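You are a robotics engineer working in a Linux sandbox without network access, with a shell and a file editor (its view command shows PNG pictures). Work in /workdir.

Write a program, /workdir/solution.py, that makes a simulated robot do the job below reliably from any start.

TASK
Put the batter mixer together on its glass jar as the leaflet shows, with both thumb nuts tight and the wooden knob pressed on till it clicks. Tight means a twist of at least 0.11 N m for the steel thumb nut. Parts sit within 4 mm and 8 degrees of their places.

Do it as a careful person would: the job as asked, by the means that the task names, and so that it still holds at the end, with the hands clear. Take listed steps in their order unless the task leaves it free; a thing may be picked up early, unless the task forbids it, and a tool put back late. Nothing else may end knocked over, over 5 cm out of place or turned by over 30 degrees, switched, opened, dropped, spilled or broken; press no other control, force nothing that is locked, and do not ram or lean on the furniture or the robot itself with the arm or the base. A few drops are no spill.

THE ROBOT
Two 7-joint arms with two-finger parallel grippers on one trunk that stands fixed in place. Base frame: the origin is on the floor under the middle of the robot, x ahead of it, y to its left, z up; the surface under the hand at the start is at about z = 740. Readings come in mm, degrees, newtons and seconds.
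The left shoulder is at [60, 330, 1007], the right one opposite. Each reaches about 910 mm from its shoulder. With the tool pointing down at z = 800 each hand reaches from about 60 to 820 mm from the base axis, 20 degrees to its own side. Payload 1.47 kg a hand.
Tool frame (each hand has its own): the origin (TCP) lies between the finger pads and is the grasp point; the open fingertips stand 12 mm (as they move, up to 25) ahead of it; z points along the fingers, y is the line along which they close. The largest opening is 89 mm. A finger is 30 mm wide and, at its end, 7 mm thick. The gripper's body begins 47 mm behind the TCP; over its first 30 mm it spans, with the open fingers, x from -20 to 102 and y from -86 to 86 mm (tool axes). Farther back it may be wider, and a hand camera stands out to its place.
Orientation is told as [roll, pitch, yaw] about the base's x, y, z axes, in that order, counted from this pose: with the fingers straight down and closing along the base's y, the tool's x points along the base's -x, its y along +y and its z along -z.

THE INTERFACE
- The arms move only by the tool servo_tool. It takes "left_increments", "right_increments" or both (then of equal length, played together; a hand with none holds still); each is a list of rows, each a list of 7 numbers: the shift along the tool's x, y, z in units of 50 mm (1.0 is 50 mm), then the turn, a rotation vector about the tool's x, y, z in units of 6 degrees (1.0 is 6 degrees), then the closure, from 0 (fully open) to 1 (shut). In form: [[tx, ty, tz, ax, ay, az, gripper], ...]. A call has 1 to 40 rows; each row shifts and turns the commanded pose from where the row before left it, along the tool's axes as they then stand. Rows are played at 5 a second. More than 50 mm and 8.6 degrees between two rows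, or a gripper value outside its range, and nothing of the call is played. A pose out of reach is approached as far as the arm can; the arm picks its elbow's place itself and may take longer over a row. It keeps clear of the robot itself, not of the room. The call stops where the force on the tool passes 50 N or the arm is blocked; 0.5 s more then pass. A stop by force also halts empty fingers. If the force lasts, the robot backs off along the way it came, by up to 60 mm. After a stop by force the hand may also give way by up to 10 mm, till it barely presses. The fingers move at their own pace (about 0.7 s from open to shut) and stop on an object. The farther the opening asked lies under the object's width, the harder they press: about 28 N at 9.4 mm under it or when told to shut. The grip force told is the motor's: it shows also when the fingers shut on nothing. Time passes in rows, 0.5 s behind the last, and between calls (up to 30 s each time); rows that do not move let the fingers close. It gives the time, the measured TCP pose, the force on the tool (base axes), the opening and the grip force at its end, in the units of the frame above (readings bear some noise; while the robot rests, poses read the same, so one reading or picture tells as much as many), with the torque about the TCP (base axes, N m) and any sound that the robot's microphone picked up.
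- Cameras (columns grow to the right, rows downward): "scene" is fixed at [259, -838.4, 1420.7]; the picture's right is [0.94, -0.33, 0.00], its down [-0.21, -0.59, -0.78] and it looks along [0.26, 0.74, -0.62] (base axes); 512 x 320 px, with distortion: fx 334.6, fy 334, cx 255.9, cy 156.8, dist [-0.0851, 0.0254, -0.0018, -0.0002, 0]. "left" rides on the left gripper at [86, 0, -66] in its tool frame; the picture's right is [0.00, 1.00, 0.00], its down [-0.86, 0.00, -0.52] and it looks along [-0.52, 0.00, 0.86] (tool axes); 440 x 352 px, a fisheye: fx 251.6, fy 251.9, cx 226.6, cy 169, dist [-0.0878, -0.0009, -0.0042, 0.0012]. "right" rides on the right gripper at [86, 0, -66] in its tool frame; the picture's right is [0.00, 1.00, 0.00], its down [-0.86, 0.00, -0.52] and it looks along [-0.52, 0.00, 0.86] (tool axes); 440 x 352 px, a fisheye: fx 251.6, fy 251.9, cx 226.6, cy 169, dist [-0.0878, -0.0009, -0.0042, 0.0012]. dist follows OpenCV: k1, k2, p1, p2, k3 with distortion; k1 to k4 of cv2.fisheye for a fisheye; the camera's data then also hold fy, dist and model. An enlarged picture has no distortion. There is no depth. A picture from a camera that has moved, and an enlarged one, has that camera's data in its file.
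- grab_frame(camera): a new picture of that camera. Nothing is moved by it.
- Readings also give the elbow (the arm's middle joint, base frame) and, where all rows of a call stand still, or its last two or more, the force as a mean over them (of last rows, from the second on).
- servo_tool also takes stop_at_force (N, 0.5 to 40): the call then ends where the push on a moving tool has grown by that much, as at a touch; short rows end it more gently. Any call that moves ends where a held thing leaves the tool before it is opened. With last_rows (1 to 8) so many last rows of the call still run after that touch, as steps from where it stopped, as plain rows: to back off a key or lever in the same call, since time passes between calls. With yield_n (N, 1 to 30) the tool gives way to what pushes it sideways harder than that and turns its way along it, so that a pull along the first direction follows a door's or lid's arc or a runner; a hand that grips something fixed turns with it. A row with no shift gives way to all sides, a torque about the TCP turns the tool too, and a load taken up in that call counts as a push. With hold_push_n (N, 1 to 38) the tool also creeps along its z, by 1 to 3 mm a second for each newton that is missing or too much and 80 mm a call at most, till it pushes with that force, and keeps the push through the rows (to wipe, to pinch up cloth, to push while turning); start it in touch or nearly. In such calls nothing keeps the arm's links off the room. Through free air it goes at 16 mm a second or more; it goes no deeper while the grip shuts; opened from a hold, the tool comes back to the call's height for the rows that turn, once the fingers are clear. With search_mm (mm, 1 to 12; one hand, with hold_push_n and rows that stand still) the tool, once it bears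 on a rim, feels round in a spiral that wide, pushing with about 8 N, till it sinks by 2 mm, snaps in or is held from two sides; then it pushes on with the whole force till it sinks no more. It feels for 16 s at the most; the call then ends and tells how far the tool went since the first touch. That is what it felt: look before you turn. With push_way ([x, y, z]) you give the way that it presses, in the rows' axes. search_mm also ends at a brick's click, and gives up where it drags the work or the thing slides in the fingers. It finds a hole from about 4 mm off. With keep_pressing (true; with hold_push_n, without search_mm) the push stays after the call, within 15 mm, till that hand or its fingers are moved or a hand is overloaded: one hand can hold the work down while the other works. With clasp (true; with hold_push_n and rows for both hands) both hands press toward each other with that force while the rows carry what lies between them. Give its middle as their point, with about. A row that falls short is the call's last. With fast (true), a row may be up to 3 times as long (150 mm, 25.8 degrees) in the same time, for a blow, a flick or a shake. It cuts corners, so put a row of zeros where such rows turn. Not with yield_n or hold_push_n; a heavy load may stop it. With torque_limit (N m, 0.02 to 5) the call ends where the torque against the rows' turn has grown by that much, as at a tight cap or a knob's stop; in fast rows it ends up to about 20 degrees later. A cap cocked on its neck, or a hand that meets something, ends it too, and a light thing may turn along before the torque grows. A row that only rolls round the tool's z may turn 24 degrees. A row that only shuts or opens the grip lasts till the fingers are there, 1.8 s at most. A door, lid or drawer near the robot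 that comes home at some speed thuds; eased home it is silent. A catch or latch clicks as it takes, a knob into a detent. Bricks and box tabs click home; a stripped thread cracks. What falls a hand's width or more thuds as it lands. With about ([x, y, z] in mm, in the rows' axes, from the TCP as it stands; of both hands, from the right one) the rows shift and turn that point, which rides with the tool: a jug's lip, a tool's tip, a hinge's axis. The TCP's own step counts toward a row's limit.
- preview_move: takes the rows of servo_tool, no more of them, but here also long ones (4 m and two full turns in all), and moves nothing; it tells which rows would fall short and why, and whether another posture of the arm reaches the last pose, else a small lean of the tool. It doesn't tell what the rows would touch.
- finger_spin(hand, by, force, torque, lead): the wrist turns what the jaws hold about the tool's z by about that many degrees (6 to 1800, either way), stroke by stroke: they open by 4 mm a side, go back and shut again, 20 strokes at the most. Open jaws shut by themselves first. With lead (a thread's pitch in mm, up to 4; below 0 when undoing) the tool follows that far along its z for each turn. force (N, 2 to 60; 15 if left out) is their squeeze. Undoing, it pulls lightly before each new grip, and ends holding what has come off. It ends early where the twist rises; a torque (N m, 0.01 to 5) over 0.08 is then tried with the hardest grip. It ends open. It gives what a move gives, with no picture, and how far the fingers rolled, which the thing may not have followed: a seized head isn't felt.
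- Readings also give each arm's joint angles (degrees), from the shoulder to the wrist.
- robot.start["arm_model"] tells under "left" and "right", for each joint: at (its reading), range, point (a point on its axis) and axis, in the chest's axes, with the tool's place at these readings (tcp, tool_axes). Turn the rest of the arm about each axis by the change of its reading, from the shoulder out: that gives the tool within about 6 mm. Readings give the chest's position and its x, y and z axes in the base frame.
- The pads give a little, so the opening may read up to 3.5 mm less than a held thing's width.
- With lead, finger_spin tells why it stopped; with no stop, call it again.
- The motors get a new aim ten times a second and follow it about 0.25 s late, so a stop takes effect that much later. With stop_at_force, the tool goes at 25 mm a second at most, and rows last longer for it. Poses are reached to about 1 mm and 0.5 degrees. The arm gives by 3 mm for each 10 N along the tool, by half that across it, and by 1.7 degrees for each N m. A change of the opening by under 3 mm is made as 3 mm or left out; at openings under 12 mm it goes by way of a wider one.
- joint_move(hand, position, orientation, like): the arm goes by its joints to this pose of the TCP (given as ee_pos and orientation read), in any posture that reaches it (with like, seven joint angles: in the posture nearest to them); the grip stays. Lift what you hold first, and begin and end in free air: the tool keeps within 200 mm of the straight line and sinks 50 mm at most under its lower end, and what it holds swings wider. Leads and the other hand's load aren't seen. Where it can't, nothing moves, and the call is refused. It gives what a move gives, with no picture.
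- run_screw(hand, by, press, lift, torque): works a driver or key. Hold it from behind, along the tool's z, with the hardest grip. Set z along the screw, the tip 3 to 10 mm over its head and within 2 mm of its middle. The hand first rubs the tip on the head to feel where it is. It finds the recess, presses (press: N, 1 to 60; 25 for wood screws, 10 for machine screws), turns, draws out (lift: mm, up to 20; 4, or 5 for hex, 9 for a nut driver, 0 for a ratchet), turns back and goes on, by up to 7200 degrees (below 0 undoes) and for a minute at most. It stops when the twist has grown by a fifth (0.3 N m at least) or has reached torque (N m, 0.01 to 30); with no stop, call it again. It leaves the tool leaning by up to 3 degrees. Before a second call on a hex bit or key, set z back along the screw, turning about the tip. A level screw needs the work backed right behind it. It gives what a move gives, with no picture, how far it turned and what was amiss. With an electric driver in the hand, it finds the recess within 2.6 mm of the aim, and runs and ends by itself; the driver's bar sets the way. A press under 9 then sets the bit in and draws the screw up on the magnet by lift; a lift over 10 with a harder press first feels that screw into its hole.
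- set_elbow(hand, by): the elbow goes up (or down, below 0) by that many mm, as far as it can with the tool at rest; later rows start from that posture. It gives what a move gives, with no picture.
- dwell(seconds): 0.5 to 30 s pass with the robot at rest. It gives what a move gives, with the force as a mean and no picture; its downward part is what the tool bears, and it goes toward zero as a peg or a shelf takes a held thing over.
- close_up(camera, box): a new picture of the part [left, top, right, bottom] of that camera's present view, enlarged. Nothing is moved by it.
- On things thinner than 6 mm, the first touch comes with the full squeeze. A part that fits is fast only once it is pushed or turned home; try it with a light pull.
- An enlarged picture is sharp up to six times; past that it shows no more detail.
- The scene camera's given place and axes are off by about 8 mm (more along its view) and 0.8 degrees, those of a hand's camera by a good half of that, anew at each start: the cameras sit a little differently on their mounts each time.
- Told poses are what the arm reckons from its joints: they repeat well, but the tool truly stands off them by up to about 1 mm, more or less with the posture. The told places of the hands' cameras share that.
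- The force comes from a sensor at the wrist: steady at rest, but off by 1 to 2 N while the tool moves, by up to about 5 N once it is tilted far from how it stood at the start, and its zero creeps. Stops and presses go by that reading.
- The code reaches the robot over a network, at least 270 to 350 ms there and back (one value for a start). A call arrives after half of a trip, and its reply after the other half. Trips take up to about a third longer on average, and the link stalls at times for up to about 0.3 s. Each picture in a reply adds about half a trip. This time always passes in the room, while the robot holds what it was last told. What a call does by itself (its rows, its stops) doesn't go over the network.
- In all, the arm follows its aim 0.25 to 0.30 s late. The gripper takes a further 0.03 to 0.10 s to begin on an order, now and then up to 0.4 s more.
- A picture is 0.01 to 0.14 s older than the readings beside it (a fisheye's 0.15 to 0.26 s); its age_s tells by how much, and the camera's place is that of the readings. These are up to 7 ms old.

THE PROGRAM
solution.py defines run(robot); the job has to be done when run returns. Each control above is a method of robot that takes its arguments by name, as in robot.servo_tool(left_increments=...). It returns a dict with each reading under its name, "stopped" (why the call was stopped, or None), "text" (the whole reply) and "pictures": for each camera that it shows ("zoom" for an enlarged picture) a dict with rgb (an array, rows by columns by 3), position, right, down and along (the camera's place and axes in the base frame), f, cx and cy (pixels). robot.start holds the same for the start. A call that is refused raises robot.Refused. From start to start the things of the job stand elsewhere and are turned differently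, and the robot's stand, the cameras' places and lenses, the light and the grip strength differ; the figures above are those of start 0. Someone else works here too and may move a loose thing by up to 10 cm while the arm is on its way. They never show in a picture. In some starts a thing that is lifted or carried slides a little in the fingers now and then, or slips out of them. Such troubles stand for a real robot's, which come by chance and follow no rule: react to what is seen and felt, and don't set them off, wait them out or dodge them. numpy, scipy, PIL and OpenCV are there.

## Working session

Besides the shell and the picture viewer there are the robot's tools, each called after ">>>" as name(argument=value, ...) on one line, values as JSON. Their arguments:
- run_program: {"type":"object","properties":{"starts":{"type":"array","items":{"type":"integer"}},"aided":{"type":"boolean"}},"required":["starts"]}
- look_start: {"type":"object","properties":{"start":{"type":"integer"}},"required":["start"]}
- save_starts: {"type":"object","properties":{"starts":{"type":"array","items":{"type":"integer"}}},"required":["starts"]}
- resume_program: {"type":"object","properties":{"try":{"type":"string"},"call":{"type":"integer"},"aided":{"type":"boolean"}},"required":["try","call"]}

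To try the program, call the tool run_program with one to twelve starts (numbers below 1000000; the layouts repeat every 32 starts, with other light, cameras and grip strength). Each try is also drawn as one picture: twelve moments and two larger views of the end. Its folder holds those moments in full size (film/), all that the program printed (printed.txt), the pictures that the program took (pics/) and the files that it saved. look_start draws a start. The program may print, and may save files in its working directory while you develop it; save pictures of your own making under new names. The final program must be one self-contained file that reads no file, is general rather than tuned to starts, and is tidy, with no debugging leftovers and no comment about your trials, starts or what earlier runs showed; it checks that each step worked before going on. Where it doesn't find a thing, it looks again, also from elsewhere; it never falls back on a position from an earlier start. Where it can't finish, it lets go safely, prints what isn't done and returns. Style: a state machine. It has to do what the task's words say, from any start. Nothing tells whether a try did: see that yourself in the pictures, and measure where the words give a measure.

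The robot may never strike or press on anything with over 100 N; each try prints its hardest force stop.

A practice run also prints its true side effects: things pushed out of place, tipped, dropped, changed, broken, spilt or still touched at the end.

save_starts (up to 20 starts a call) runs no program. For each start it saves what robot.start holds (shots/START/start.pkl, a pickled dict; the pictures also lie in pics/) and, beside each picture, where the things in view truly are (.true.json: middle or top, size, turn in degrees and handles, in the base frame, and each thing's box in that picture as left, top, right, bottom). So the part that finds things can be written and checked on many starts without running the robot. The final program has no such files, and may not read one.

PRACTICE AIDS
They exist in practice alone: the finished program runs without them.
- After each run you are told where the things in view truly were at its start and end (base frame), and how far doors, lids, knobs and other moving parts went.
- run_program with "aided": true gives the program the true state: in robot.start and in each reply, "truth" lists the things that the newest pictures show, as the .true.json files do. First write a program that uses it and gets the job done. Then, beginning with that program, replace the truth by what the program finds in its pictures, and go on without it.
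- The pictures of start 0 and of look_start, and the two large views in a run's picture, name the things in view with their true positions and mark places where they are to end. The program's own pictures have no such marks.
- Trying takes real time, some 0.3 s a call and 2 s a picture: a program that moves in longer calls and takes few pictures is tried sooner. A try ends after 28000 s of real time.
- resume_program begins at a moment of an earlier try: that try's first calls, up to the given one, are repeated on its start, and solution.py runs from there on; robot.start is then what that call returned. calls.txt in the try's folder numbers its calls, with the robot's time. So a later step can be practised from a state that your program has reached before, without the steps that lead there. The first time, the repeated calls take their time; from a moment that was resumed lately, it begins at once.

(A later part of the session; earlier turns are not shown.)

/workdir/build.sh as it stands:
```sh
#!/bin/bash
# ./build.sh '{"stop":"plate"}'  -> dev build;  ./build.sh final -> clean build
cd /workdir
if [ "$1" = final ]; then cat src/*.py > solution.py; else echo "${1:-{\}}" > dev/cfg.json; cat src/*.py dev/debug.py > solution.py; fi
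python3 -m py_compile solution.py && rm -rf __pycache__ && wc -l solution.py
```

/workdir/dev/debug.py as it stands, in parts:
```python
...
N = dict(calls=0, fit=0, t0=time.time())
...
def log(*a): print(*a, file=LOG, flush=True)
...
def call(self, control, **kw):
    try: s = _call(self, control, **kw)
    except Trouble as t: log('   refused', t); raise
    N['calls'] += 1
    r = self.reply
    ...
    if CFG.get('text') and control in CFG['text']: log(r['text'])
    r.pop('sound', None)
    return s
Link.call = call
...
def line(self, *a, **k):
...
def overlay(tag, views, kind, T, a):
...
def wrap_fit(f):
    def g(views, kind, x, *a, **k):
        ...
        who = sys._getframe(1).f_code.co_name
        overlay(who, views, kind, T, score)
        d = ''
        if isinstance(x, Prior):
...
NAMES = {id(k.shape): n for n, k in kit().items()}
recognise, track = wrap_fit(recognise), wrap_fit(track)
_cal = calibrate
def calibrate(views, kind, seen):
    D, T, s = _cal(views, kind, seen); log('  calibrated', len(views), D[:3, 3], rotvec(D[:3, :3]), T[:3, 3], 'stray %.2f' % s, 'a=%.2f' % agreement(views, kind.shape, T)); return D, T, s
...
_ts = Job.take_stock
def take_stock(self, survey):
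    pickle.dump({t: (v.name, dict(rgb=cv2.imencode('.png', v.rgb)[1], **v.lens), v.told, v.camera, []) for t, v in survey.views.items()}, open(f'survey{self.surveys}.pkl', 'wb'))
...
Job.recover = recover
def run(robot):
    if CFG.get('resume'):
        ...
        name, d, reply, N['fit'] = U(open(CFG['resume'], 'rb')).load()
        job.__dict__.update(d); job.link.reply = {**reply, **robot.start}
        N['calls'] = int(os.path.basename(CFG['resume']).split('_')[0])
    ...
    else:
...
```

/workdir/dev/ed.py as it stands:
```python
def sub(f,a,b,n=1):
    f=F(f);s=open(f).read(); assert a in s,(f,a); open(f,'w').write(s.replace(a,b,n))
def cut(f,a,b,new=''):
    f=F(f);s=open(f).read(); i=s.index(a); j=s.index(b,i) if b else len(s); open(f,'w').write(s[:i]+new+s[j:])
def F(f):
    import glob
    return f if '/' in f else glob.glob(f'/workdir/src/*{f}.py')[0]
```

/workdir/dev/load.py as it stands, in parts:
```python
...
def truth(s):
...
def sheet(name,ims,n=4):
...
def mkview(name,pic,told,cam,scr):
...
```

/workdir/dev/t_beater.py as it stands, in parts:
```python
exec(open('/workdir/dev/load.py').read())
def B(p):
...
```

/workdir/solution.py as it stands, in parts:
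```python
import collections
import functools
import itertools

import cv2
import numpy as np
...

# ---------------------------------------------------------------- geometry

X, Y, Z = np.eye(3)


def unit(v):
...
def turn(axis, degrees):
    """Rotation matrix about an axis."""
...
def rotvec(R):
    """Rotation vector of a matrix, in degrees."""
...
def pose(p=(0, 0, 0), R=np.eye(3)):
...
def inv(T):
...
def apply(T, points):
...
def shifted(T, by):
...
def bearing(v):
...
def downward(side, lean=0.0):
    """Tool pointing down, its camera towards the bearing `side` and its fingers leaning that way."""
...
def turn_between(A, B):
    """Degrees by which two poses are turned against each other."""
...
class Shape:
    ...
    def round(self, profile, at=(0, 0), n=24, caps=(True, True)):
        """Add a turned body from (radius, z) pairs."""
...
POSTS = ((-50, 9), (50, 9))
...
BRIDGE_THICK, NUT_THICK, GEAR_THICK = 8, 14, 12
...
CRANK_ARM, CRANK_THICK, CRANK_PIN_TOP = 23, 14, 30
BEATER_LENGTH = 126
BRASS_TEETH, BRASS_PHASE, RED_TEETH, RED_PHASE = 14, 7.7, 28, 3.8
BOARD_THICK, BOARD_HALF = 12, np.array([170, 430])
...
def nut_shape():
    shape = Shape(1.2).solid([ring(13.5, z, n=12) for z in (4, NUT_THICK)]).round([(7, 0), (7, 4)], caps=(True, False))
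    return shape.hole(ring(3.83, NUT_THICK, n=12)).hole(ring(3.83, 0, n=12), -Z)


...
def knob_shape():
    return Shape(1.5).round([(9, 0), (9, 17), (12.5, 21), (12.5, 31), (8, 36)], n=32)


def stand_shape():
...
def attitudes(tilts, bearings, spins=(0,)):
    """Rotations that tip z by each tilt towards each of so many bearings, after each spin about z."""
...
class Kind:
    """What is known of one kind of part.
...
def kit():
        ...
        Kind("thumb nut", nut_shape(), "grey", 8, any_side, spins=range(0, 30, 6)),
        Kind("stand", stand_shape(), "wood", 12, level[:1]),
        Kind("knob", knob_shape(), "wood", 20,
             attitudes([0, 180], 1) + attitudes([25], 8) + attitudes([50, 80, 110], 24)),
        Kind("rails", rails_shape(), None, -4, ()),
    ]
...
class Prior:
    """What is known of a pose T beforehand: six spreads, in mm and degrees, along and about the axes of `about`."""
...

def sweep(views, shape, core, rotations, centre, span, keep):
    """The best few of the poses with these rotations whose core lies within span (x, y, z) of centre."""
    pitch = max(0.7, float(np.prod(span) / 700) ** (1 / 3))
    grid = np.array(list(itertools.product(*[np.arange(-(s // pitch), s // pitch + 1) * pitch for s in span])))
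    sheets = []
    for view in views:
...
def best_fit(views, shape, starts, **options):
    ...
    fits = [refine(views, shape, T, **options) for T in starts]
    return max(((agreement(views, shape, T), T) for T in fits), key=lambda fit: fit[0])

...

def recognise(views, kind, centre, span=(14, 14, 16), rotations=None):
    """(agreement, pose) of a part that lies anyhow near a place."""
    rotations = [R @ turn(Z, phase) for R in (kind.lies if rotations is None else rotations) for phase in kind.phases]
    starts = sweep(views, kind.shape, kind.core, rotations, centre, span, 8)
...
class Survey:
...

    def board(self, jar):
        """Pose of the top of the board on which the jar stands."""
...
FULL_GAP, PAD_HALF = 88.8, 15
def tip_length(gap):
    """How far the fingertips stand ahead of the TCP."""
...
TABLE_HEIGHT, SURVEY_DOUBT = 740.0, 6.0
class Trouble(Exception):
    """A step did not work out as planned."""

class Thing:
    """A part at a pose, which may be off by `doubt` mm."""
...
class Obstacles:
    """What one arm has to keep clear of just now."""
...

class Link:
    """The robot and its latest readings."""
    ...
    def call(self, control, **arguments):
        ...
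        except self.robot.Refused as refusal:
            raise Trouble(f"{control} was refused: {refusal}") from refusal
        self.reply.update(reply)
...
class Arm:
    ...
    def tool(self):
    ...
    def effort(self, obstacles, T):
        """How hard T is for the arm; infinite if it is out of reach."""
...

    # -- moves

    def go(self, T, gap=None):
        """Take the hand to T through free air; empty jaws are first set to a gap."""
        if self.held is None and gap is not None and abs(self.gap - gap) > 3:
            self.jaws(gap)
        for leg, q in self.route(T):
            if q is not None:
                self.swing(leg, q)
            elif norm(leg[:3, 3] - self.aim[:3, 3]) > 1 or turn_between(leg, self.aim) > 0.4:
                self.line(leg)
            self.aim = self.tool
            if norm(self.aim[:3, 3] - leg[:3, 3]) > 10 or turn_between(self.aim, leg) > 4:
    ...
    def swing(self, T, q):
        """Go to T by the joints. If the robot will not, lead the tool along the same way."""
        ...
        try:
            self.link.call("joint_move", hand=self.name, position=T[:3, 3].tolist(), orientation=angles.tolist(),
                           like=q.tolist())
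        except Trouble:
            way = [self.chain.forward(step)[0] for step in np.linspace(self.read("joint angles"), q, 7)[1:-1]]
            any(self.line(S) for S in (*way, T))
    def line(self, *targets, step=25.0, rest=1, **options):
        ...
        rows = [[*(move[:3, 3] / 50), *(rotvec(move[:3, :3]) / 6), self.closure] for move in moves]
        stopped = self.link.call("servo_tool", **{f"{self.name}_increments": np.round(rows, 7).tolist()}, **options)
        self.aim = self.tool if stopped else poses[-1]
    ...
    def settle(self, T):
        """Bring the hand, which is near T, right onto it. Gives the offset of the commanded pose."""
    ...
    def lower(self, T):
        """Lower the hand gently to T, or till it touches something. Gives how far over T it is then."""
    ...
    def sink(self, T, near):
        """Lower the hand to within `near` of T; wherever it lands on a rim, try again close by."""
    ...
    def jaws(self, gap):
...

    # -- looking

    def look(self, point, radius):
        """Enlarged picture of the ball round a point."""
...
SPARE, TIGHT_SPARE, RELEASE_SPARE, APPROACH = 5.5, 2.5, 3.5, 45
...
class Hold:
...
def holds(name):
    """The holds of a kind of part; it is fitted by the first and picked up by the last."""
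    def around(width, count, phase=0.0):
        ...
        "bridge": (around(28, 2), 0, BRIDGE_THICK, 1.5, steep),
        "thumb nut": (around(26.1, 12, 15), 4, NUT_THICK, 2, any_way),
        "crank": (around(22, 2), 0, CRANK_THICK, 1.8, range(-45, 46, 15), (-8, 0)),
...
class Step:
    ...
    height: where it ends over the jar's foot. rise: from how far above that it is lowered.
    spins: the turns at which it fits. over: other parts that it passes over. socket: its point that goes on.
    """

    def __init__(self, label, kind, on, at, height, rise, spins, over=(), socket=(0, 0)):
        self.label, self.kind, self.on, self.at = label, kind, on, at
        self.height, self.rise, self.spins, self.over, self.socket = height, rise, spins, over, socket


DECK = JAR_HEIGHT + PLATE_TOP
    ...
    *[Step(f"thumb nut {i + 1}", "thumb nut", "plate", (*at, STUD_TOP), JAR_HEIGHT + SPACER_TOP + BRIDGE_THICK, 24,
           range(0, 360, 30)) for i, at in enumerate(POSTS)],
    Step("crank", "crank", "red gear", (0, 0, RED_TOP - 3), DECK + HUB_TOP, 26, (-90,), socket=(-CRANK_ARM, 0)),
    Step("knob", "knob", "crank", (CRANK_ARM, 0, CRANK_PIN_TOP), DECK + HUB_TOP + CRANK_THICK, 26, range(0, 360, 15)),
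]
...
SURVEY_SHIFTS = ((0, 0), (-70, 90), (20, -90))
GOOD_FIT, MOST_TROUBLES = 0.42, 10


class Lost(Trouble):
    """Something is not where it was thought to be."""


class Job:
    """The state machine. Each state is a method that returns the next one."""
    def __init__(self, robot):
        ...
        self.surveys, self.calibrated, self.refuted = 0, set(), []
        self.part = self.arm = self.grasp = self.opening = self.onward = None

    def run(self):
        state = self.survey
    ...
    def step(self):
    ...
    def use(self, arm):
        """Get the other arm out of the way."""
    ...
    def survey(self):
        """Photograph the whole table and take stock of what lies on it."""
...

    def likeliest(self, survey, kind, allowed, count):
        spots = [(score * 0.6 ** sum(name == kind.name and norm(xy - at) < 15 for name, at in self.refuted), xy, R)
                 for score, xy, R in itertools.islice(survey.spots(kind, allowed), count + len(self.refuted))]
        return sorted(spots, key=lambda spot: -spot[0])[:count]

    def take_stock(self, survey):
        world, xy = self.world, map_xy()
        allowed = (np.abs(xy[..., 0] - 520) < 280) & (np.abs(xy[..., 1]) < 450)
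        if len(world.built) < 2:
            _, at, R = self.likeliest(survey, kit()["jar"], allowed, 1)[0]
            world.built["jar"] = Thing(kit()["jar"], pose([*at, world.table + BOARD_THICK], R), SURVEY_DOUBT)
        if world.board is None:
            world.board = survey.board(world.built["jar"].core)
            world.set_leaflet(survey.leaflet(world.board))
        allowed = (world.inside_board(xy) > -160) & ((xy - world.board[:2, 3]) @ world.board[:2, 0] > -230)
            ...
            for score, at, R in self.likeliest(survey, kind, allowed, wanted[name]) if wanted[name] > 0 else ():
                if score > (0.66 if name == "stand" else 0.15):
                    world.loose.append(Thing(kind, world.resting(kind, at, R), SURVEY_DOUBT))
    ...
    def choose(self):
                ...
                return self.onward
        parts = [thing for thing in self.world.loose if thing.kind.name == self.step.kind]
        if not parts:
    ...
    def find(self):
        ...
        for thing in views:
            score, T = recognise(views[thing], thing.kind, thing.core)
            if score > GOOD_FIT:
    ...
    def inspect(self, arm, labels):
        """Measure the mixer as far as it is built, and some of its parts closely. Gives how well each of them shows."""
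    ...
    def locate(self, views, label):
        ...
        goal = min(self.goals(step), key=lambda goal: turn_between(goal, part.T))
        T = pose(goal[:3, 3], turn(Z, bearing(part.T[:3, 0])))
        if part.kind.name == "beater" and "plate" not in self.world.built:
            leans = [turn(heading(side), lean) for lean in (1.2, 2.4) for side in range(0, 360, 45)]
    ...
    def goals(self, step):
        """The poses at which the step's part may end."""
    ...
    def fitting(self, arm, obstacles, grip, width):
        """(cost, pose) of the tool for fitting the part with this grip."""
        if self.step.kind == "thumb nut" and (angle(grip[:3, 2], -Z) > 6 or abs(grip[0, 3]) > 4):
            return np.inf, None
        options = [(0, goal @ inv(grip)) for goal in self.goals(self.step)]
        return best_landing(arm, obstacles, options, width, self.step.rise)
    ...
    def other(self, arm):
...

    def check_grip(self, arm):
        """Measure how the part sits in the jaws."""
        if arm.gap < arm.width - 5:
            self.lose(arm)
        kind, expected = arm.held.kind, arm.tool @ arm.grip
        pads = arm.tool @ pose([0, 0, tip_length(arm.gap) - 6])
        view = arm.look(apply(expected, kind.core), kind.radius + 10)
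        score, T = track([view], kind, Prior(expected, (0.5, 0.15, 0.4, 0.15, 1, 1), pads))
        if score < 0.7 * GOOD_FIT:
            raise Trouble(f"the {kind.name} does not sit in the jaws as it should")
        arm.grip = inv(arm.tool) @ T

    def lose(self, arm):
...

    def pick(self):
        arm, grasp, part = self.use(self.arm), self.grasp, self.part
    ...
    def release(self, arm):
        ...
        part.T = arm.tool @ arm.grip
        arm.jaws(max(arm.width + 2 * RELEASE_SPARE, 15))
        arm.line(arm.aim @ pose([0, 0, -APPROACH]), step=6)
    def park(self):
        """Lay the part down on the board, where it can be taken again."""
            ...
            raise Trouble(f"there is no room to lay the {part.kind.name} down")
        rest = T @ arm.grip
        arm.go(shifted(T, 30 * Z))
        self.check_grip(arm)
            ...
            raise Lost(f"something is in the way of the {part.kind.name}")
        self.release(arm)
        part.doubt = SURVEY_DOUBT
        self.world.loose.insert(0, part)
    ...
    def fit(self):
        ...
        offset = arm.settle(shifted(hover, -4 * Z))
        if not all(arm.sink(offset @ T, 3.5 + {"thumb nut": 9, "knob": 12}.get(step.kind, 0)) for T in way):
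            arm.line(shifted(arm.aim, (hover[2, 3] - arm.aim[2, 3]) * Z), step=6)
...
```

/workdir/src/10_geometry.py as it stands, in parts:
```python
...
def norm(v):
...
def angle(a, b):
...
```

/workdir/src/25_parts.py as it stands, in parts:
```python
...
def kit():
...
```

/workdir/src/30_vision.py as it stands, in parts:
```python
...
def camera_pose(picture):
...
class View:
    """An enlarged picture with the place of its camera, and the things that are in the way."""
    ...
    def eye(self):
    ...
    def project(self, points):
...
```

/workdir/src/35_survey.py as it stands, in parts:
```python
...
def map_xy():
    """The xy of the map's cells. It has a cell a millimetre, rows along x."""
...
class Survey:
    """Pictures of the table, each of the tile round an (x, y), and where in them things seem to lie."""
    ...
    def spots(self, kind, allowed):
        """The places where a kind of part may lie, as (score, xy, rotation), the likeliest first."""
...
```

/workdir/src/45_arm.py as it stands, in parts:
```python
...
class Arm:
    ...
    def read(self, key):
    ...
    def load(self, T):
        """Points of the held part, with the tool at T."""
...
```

View /workdir/dev/m.png

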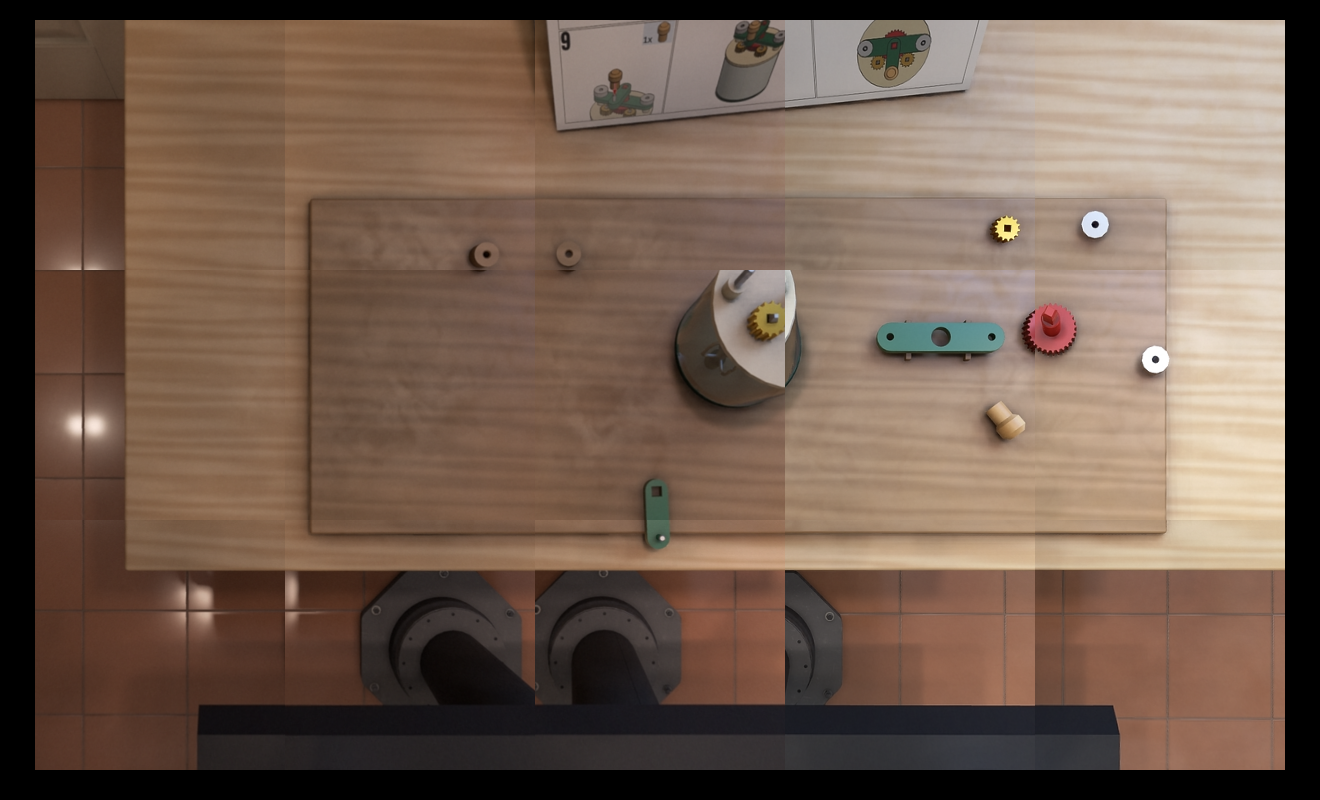

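```bash
cd /workdir && cat > dev/t_knob.py <<'E'
exec(open('/workdir/dev/load.py').read())
K=kit();ims=[]
def surveys():
    for s in (45,46,47,48,52,55):
        d=pickle.load(open(f'/workdir/runs/008_start{s}/out.pkl','rb'))
        yield s,Survey({tile:View(p,h,camera_pose(p),np.eye(4)) for h,tile,p,tool in d['tiles']},740),d['truth']
    yield 0,Survey({t:mkview(*v) for t,v in pickle.load(open('/workdir/runs/012_start0/survey1.pkl','rb')).items()},740),truth(0)
    yield 0,Survey({t:mkview(*v) for t,v in pickle.load(open('/workdir/runs/024_start0/survey2.pkl','rb')).items()},740),truth(0)
xy=map_xy()
for s,S,tr in surveys():
    J=np.array([t['centre'][:2] for t in tr if 'jar' in t['name']][0]);kn=[t['centre'][:2] for t in tr if 'knob' in t['name']][0]
    loc=xy-J-[-20,0]
    allowed=(abs(loc[...,1])<590)&(loc[...,0]>-230)&(loc[...,0]<240)
    for t in tr:
        if not any(k in t['name'] for k in('knob','board','leaf','stand')): allowed&=np.linalg.norm(xy-t['centre'][:2],axis=-1)>(68 if 'jar' in t['name'] or 'plate' in t['name'] else 24)
    k=K['knob'];t0=time.time()
    for sc,p,R in itertools.islice(S.spots(k,allowed),6):
        tile=min(S.views,key=lambda t:np.abs(p-t).max());v=S.views[tile];c=np.array([*p,764.])
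        a,T=recognise([v],k,c,(10,10,0)); b,_=recognise([v],K['stand'],c,(10,10,0))
        u=v.project(c);im=cv2.resize(cv2.getRectSubPix(v.rgb,(80,80),tuple(u)),(130,130),interpolation=cv2.INTER_CUBIC)
        ok=norm(p-kn)<16
        cv2.putText(im,f'{sc*100:.0f} {a*100:.0f} {b*100:.0f}',(2,16),0,.6,(0,255,0) if ok else (255,0,0),2);cv2.putText(im,f'{angle(R[:,2],Z):.0f} {angle(T[:3,2],Z):.0f}',(2,124),0,.5,(0,0,255),2);ims.append(im)
    print(s,time.time()-t0)
sheet('/workdir/dev/m.png',ims,12)
E
python3 dev/t_knob.py
```

```text
45 3.2134039402008057
46 2.9062740802764893
47 2.91566801071167
48 3.1056225299835205
52 2.8941636085510254
55 3.6147077083587646
0 3.151101589202881
0 3.1897833347320557
```

View /workdir/dev/m.png

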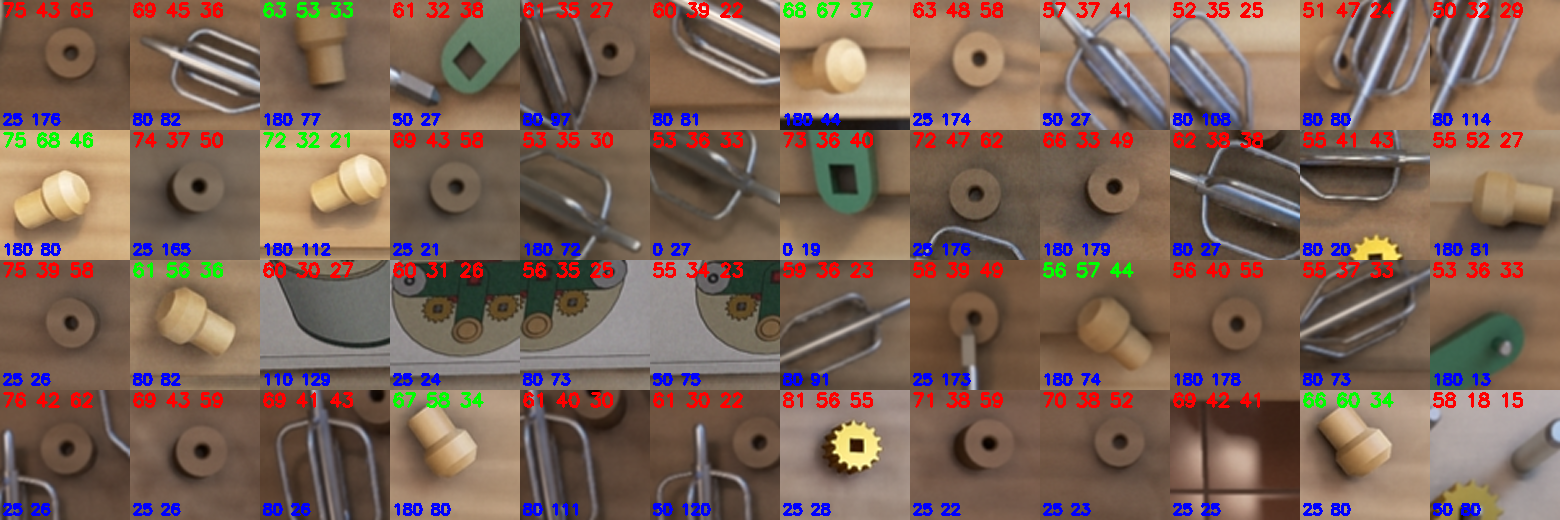

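```bash
cd /workdir && python3 - <<'E'
import json,glob
zs=set()
for s in range(32):
    for t in json.load(open(f'shots/{s}/pics/000_scene.true.json'))['things']:
        if 'board' in t['name'] or 'jar' in t['name']: zs.add((t['name'],t['centre'][2],t.get('turn',t.get('turn_deg'))))
print(zs)
exec(open('dev/ed.py').read())
# ---- parts
sub('parts','BEATER_LENGTH = 126\n','BEATER_LENGTH, KNOB_HEIGHT, NUT_WIDTH, NUT_COLLAR, THREAD_PITCH = 126, 36, 26.1, 4, 1.0\n')
sub('parts','for z in (4, NUT_THICK)]).round([(7, 0), (7, 4)], caps=(True, False))\n    return shape.hole','for z in (NUT_COLLAR, NUT_THICK)])\n    shape.round([(7, 0), (7, NUT_COLLAR)], caps=(True, False))\n    return shape.hole')
sub('parts','(8, 36)]','(8, KNOB_HEIGHT)]')
sub('parts','''        Kind("stand", stand_shape(), "wood", 12, level[:1]),
''','')
sub('parts','''        Kind("rails",''','''        Kind("stand", stand_shape(), "wood", 12, level[:1]),
        Kind("rails",''')
sub('grasp','(around(26.1, 12, 15), 4, NUT_THICK, 2, any_way)','(around(NUT_WIDTH, 12, 15), NUT_COLLAR, NUT_THICK, 2, any_way)')
# ---- vision
sub('vision','''centre, span, keep):
    """The best few of the poses with these rotations whose core lies within span (x, y, z) of centre."""''','''centre, span, keep, axes=np.eye(3)):
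    """The best few of the poses with these rotations whose core lies within span of centre, along three axes."""''')
sub('vision','''    grid = np.array(list(itertools.product(*[np.arange(-(s // pitch), s // pitch + 1) * pitch for s in span])))
''','''    grid = list(itertools.product(*[np.arange(-(s // pitch), s // pitch + 1) * pitch for s in span])) @ axes.T
''')
sub('vision','''def calibrate(views''','''def identify(views, kind, centre, span=(14, 14, 16)):
    """As recognise, but one of the board's wooden stands does not pass for the knob."""
    score, T = recognise(views, kind, centre, span)
    if kind.name == "knob":
        score -= 2 * max(0, recognise(views, kit()["stand"], centre, span)[0] - score)
    return score, T


def track_held(view, kind, expected, pads):
    """(agreement, pose) of a part in the jaws, where it may have slid along the pads or swung about them."""
    score, T = track([view], kind, Prior(expected, (0.5, 0.15, 0.4, 0.15, 1, 1), pads))
    swings = [turn(pads[:3, 1], swing) @ expected[:3, :3] for swing in range(-40, 41, 4)]
    pivot = apply(inv(expected), pads[:3, 3])
    starts = sweep([view], kind.shape, pivot, swings, pads[:3, 3], (12, 0, 16), 3, pads[:3, :3])
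    slid = max((track([view], kind, Prior(S, (2, 0.15, 2, 0.15, 4, 1), pads)) for S in [T, *starts]), key=first)
    return slid if slid[0] > 1.1 * score else (score, T)


def calibrate(views''')
s=open(F('vision')).read().replace('key=lambda fit: fit[0]','key=first').replace('def recognise(views, kind, centre, span=(14, 14, 16), rotations=None):','def recognise(views, kind, centre, span):').replace('for R in (kind.lies if rotations is None else rotations) for','for R in kind.lies for');open(F('vision'),'w').write(s)
for f in ('survey','arm','grasp','job'):
    s=open(F(f)).read()
    for n in ('f','option','plan','landing','fit'): s=s.replace(f'key=lambda {n}: {n}[0]','key=first')
    open(F(f),'w').write(s)
sub('head','import itertools\n','import itertools\nimport operator\n')
sub('geometry','X, Y, Z = np.eye(3)\n','X, Y, Z = np.eye(3)\nfirst = operator.itemgetter(0)\n')
# ---- survey
sub('survey','''    def board(self, jar):''','''    def examine(self, kind, spot):
        """A spot of a small part, judged again by fitting the part's shape to it."""
        score, xy, _ = spot
        view = self.views[min(self.views, key=lambda tile: np.abs(xy - tile).max())]
        fit, T = identify([view], kind, np.array([*xy, self.level]), (12, 12, 0))
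        return 0.3 * score + 0.7 * fit, apply(T, kind.core)[:2], T[:3, :3]

    def board(self, jar):''')
# ---- world / arm
sub('world','''class Thing:''','''class Lost(Trouble):
    """Something is not where it was thought to be."""


class Thing:''')
sub('arm','''            if q is not None:
                self.swing(leg, q)
            elif norm(leg[:3, 3] - self.aim[:3, 3]) > 1 or turn_between(leg, self.aim) > 0.4:
                self.line(leg)
''','''            if q is not None:
                self.swing(leg, q)
            elif norm(leg[:3, 3] - self.aim[:3, 3]) > 1 or turn_between(leg, self.aim) > 0.4:
                self.line(leg)
''')
sub('arm','''            self.link.call("joint_move", hand=self.name, position=T[:3, 3].tolist(), orientation=angles.tolist(),
                           like=q.tolist())
        except Trouble:
''','''            self.call("joint_move", hand=self.name, position=T[:3, 3].tolist(), orientation=angles.tolist(),
                      like=q.tolist())
        except Refusal:
''')
sub('arm','raise Trouble(f"{control} was refused','raise Refusal(f"{control} was refused')
sub('arm','''class Link:''','''class Refusal(Trouble):
    """The robot would not take a call."""


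class Link:''')
sub('arm','''    # -- moves

''','''    # -- moves

    def call(self, control, **arguments):
        """Work a control of this arm, and see that it has not lost what it holds."""
        stopped = self.link.call(control, **arguments)
        if self.held is not None and self.gap < 1.5:
            name, self.held, self.aim = self.held.kind.name, None, self.tool
            raise Lost(f"the {name} slipped out of the fingers")
        return stopped

''')
sub('arm','stopped = self.link.call("servo_tool", **{f"{self.name}_increments": np.round','stopped = self.call("servo_tool", **{f"{self.name}_increments": np.round')
sub('arm','''    # -- looking
''','''    def spin(self, degrees, torque):
        """Screw what is between the jaws on or off. Gives whether the twist reached that torque."""
        stopped = self.call("finger_spin", hand=self.name, by=degrees, lead=float(np.copysign(THREAD_PITCH, degrees)),
                            torque=torque)
        self.aim, self.closure = self.tool, 1 - self.gap / FULL_GAP
        return "torque asked for" in (stopped or "")

    # -- looking
''')
# ---- job
cut('job','class Lost(Trouble):','class Job:')
sub('job','''socket: its point that goes on.
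    """

    def __init__(self, label, kind, on, at, height, rise, spins, over=(), socket=(0, 0)):
        self.label, self.kind, self.on, self.at = label, kind, on, at
        self.height, self.rise, self.spins, self.over, self.socket = height, rise, spins, over, socket
''','''socket: its point that goes on.
    travel: the last of the way, which it has to be screwed or pressed.
    """

    def __init__(self, label, kind, on, at, height, rise, spins, over=(), socket=(0, 0), travel=0):
        self.label, self.kind, self.on, self.at, self.height, self.rise = label, kind, on, at, height, rise
        self.spins, self.over, self.socket, self.travel = spins, over, socket, travel
''')
sub('job','range(0, 360, 30)) for i, at in enumerate(POSTS)]','range(0, 360, 30), travel=7) for i, at in enumerate(POSTS)]')
sub('job','26, range(0, 360, 15)),','26, range(0, 360, 15),\n         travel=12),')
sub('job','GOOD_FIT, MOST_TROUBLES = 0.42, 10\n','GOOD_FIT, MOST_TROUBLES = 0.42, 10\nTIGHT, PUSHES = 0.17, (18, 28, 39)\n')
sub('job','''        self.part = self.arm = self.grasp = self.opening = self.onward = None
''','''        self.part = self.arm = self.grasp = self.opening = self.onward = None
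        self.fastened = False
''')
cut('job','    def likeliest(','    def take_stock','''    def likeliest(self, survey, kind, allowed, count):
        """The best few spots for a kind of part. A spot that has proved empty before counts for less."""
        spots = list(itertools.islice(survey.spots(kind, allowed), count + 4))
        if kind.radius < 25:
            spots = [survey.examine(kind, spot) for spot in spots]
        spots = [(score * 0.6 ** sum(name == kind.name and norm(xy - at) < 15 for name, at in self.refuted), xy, R)
                 for score, xy, R in spots]
        best = []
        for spot in sorted(spots, key=first, reverse=True):
            if all(norm(spot[1] - other[1]) > 15 for other in best):
                best.append(spot)
        return best[:count]

''')
sub('job','if score > (0.66 if name == "stand" else 0.15):','if score > (0.5 if name == "stand" else 0.15):')
sub('job','''        parts = [thing for''','''        if self.step.label in self.world.built:
            return self.check
        parts = [thing for''')
sub('job','score, T = recognise(views[thing], thing.kind, thing.core)','score, T = identify(views[thing], thing.kind, thing.core)')
sub('job','''        T = pose(goal[:3, 3], turn(Z, bearing(part.T[:3, 0])))
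''','''        T = pose(goal[:3, 3] + np.clip(part.T[2, 3] - goal[2, 3], 0, step.travel) * Z, turn(Z, bearing(part.T[:3, 0])))
''')
sub('job','''        if self.step.kind == "thumb nut" and (angle(grip[:3, 2], -Z) > 6 or abs(grip[0, 3]) > 4):
            return np.inf, None
''','')
cut('job','    def check_grip','    def pick(','''    def check_grip(self, arm):
        """Measure how the part sits in the jaws. One that cannot be made out there is to be laid down."""
        kind, expected = arm.held.kind, arm.tool @ arm.grip
        view = arm.look(apply(expected, kind.core), kind.radius + 14)
        view.screens = [screen for screen in view.screens if screen[0] is not kind.shape]
        score, T = track_held(view, kind, expected, arm.tool @ pose([0, 0, tip_length(arm.gap) - 6]))
        if score < 0.7 * GOOD_FIT:
            self.onward = self.park
            raise Trouble(f"the {kind.name} does not sit in the jaws as it should")
        arm.grip = inv(arm.tool) @ T

''')
sub('job','arm.jaws(max(arm.width + 2 * RELEASE_SPARE, 15))','arm.jaws(max(arm.gap + 2 * RELEASE_SPARE, 15))')
cut('job','        rest = T @ arm.grip\n','        self.release(arm)\n        part.doubt','''        arm.go(shifted(T, 40 * Z))
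        arm.lower(T)
''')
cut('job','        if not all(arm.sink(','def run(robot)','''        if not all(arm.sink(offset @ T, 3.5 + step.travel) for T in way):
            arm.line(shifted(arm.aim, (hover[2, 3] - arm.aim[2, 3]) * Z), step=6)
            raise Trouble(f"the {step.kind} does not go on")
        self.world.built[step.label], self.fastened = self.part, False
        self.release(arm)
        return self.check

    def from_above(self, point, gap, leans=(0,)):
        """The arm and the pose with which the fingertips best come down on a point of the mixer."""
        obstacles, options = Obstacles(self.world, None, self.part), []
        for arm, side, lean in itertools.product(self.arms, range(0, 360, 45), leans):
            R = downward(side, lean)
            T = pose(point - R[:, 2] * tip_length(gap), R)
            options.append((arm.effort(obstacles, T) + lean / 4 + 0.3 * (arm is not self.arm), arm, T))
        cost, arm, T = min(options, key=first)
        if cost == np.inf:
            raise Trouble(f"no hand reaches the {self.step.kind} from above")
        self.arm = self.use(arm)
        return arm, T

    def tighten(self):
        """Run the nut down its stud, till it takes the full twist twice without going on."""
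        nut, seat, gap = self.part, self.goals(self.step)[0][:3, 3], NUT_WIDTH + 2 * SPARE
        arm, T = self.from_above(apply(nut.T, [0, 0, NUT_COLLAR]), gap)
        arm.go(shifted(T, APPROACH * Z), gap)
        stops = 0
        for _ in range(12):
            T = pose(nut.T[:3, 3] + (NUT_COLLAR + tip_length(gap)) * Z, downward(bearing(arm.tool[:3, 0])))
            arm.lower(T)
            arm.settle(T)
            stops = stops + 1 if arm.spin(720, TIGHT) else 0
            view = arm.look(nut.core, nut.kind.radius + 10)
            expected = shifted(nut.T, max(seat[2] - nut.T[2, 3], arm.tool[2, 3] - T[2, 3]) * Z)
            score, T = track([view], nut.kind, Prior(expected, (0.7, 0.7, 2, 2, 2, 20)), 2, attitudes([0], 1, range(0, 30, 6)))
            nut.T = T if score > GOOD_FIT else expected
            if stops == 2 or score < GOOD_FIT:
                break
        self.fastened = stops == 2 and nut.T[2, 3] - seat[2] < 2
        if stops == 2 and not self.fastened:
            arm.spin(-180, TIGHT)
        arm.line(shifted(arm.aim, APPROACH * Z), step=6)
        if not self.fastened:
            raise Trouble("the thumb nut has not come down tight")
        return self.check

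    def press(self):
        """Push the knob onto its pin with the shut fingers, harder each time, till it clicks."""
        knob, seat = self.part, self.goals(self.step)[0][:3, 3]
        arm, T = self.from_above(seat + KNOB_HEIGHT * Z, 0, (0, 10, 20))
        arm.go(shifted(T, 25 * Z), 0)
        offset = arm.settle(shifted(T, 18 * Z))
        arm.lower(offset @ T)
        for push in PUSHES:
            arm.line(shifted(offset @ T, -push / 2.5 * Z), step=0.8, stop_at_force=push)
            self.fastened = "click" in self.link.reply["text"]
            if self.fastened:
                break
        knob.T = pose(seat + max(0, arm.tool[2, 3] - T[2, 3]) * Z, knob.T[:3, :3])
        arm.line(shifted(arm.aim, APPROACH * Z), step=6)
        if not self.fastened:
            raise Trouble("the knob has not clicked")
        return self.check

    def misfit(self, step):
        """How far a part of the mixer is from its place: sideways, upwards and in degrees."""
        part = self.world.built[step.label]
        goal = min(self.goals(step), key=lambda goal: turn_between(goal, part.T))
        off = part.core - apply(goal, part.kind.core)
        return norm(off[:2]), off[2], angle(part.T[:3, 2], Z) if step.travel else turn_between(goal, part.T)

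    def check(self):
        """See that the part sits in its place, and whether it has still to be fastened."""
        step, self.part = self.step, self.world.built[self.step.label]
        score = self.inspect(self.arm, (step.label,))[step.label]
        aside, above, askew = self.misfit(step)
        if score < 0.7 * GOOD_FIT or aside > 3.5 or above > 2.5 + step.travel or askew > 7:
            return self.unseat
        if step.travel and (above > 2.5 or not self.fastened):
            return self.press if step.kind == "knob" else self.tighten
        print(f"{step.label}: in place")
        self.todo.pop(0)
        self.troubles = 0
        return self.choose

    def unseat(self):
        """Count a part that is not in its place as loose again, so that it is fitted anew."""
        part = self.world.built.pop(self.step.label)
        part.doubt = SURVEY_DOUBT
        self.world.loose.insert(0, part)
        raise Trouble(f"the {part.kind.name} does not sit right")

    # -- endings

    def recover(self, trouble):
        print(f"{self.step.label if self.todo else 'end'}: {trouble}")
        self.troubles += 1
        if self.troubles > MOST_TROUBLES:
            return self.finish
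        return self.survey if isinstance(trouble, Lost) or len(self.calibrated) < 2 else self.choose

    def finish(self):
        """Lay down what is still held, take the hands away and tell how the job stands."""
        for arm in self.arms:
            with contextlib.suppress(Trouble):
                if arm.held is not None:
                    self.arm, self.part = arm, arm.held
                    self.park()
        for arm in self.arms:
            with contextlib.suppress(Trouble):
                arm.go(arm.home)
        print("Not done: " + ", ".join(step.label for step in self.todo) if self.todo else "The mixer is put together.")


''')
sub('head','import collections\n','import collections\nimport contextlib\n')
# dev layer: fewer pictures, resume fills new attributes
sub('/workdir/dev/debug.py',"job.__dict__.update(d);","job.fastened = False; job.__dict__.update(d);")
sub('/workdir/dev/debug.py',"        overlay(who, views, kind, T, score)\n","        if sys._getframe(2).f_code.co_name in ('examine', 'track_held') or who == 'track_held': return score, T\n        overlay(who, views, kind, T, score)\n")
sub('/workdir/dev/debug.py',"_cal = calibrate","""_th = track_held
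def track_held(view, kind, E, pads):
    score, T = _th(view, kind, E, pads); overlay('', [view], kind, T, score); A = pads[:3, :3]
    log(f"  fit{N['fit']} held {view.name[0]} {kind.name} a={score:.2f} core {apply(T, kind.core)} d {(apply(T @ inv(E), pads[:3, 3]) - pads[:3, 3]) @ A} r {rotvec(T[:3, :3] @ E[:3, :3].T) @ A}")
    v = view; pickle.dump(('held', '', [(v.name, dict(rgb=cv2.imencode('.png', v.rgb)[1], **v.lens), v.told, v.camera, [(NAMES.get(id(s), 'finger'), at) for s, at in v.screens])], kind.name, E, (pads,), {}, score, T), open(f"fit/{N['fit']:03d}.pkl", 'wb'))
    return score, T
_cal = calibrate""")
sub('/workdir/dev/debug.py',"    r.pop('sound', None)\n","    for k in [k for k in r if 'times;' in k]: del r[k]\n")
E
./build.sh '{"troubles":1,"state":"resume_nut","resume":"/workdir/runs/024_start0/state/443_tighten.pkl","text":[]}'
cat >> dev/debug.py <<'E'
def resume_nut(self):
    self.world.built[self.step.label], self.fastened = self.part, False
    self.release(self.arm)
    return self.check
Job.resume_nut = resume_nut
E
./build.sh '{"troubles":3,"state":"resume_nut","resume":"/workdir/runs/024_start0/state/443_tighten.pkl"}'; python3 -m pyflakes solution.py 2>&1 | head
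```

```text
{('oak parts board', 754.0, None), ('glass mixer jar', 807.0, None)}
2091 solution.py
2096 solution.py
python3.13: No module named pyflakes
```

>>> resume_program(try="024_start0", call=443)

```text
start 0: the program ran to its end; ended at 1827 s after 287 calls; force stops 0; side effects: none; picture: runs/026_start0/film.png
truly, at the start (base frame, mm): wire beater middle [600.0, 112.0, 771.0], turned -89.0 degrees; wire beater middle [661.0, 49.0, 771.0], turned -81.0 degrees; cream gear plate middle [454.0, 204.0, 775.0], turned 150.0 degrees; small brass gear middle [629.0, -327.0, 758.0], turned 141.0 degrees; small brass gear middle [610.0, -276.0, 758.0], turned 177.0 degrees; large red gear middle [580.0, -392.0, 779.0], turned -116.0 degrees; green bridge middle [570.0, -280.0, 764.0], turned -90.0 degrees; green crank middle [396.0, 2.0, 767.0], turned -178.0 degrees; steel thumb nut middle [548.0, -495.0, 759.0], turned 65.0 degrees; steel thumb nut middle [684.0, -435.0, 759.0], turned -1.0 degrees; wooden crank knob middle [488.0, -345.0, 764.0], turned 107.0 degrees; glass mixer jar middle [565.0, -80.0, 807.0], turned -90.0 degrees; oak parts board middle [545.0, -80.0, 754.0], turned -90.0 degrees
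truly, at the end (base frame, mm): wire beater middle [549.0, -54.0, 823.0], turned 171.0 degrees; wire beater middle [542.0, -106.0, 823.0], turned -101.0 degrees; cream gear plate middle [561.0, -82.0, 879.0], turned -100.0 degrees; small brass gear middle [550.0, -53.0, 874.0], turned 84.0 degrees; small brass gear middle [540.0, -104.0, 874.0], turned 170.0 degrees; large red gear middle [570.0, -83.0, 895.0], turned -10.0 degrees; green bridge middle [569.0, -83.0, 885.0], turned -100.0 degrees; green crank middle [574.0, -60.0, 920.0], turned 80.0 degrees; steel thumb nut middle [561.0, -132.0, 896.0], turned 69.0 degrees; steel thumb nut middle [579.0, -34.0, 896.0], turned -25.0 degrees; wooden crank knob middle [578.0, -37.0, 936.0], turned -45.0 degrees; glass mixer jar middle [562.0, -83.0, 807.0], turned -95.0 degrees; oak parts board middle [545.0, -80.0, 754.0], turned -90.0 degrees; leaflet middle [904.0, -97.0, 873.0], turned -84.0 degrees
thumb nut 1: in place
thumb nut 2: in place
crank: in place
knob: the knob is not where it seemed to be
knob: the knob has not clicked
knob: the knob has not clicked
```

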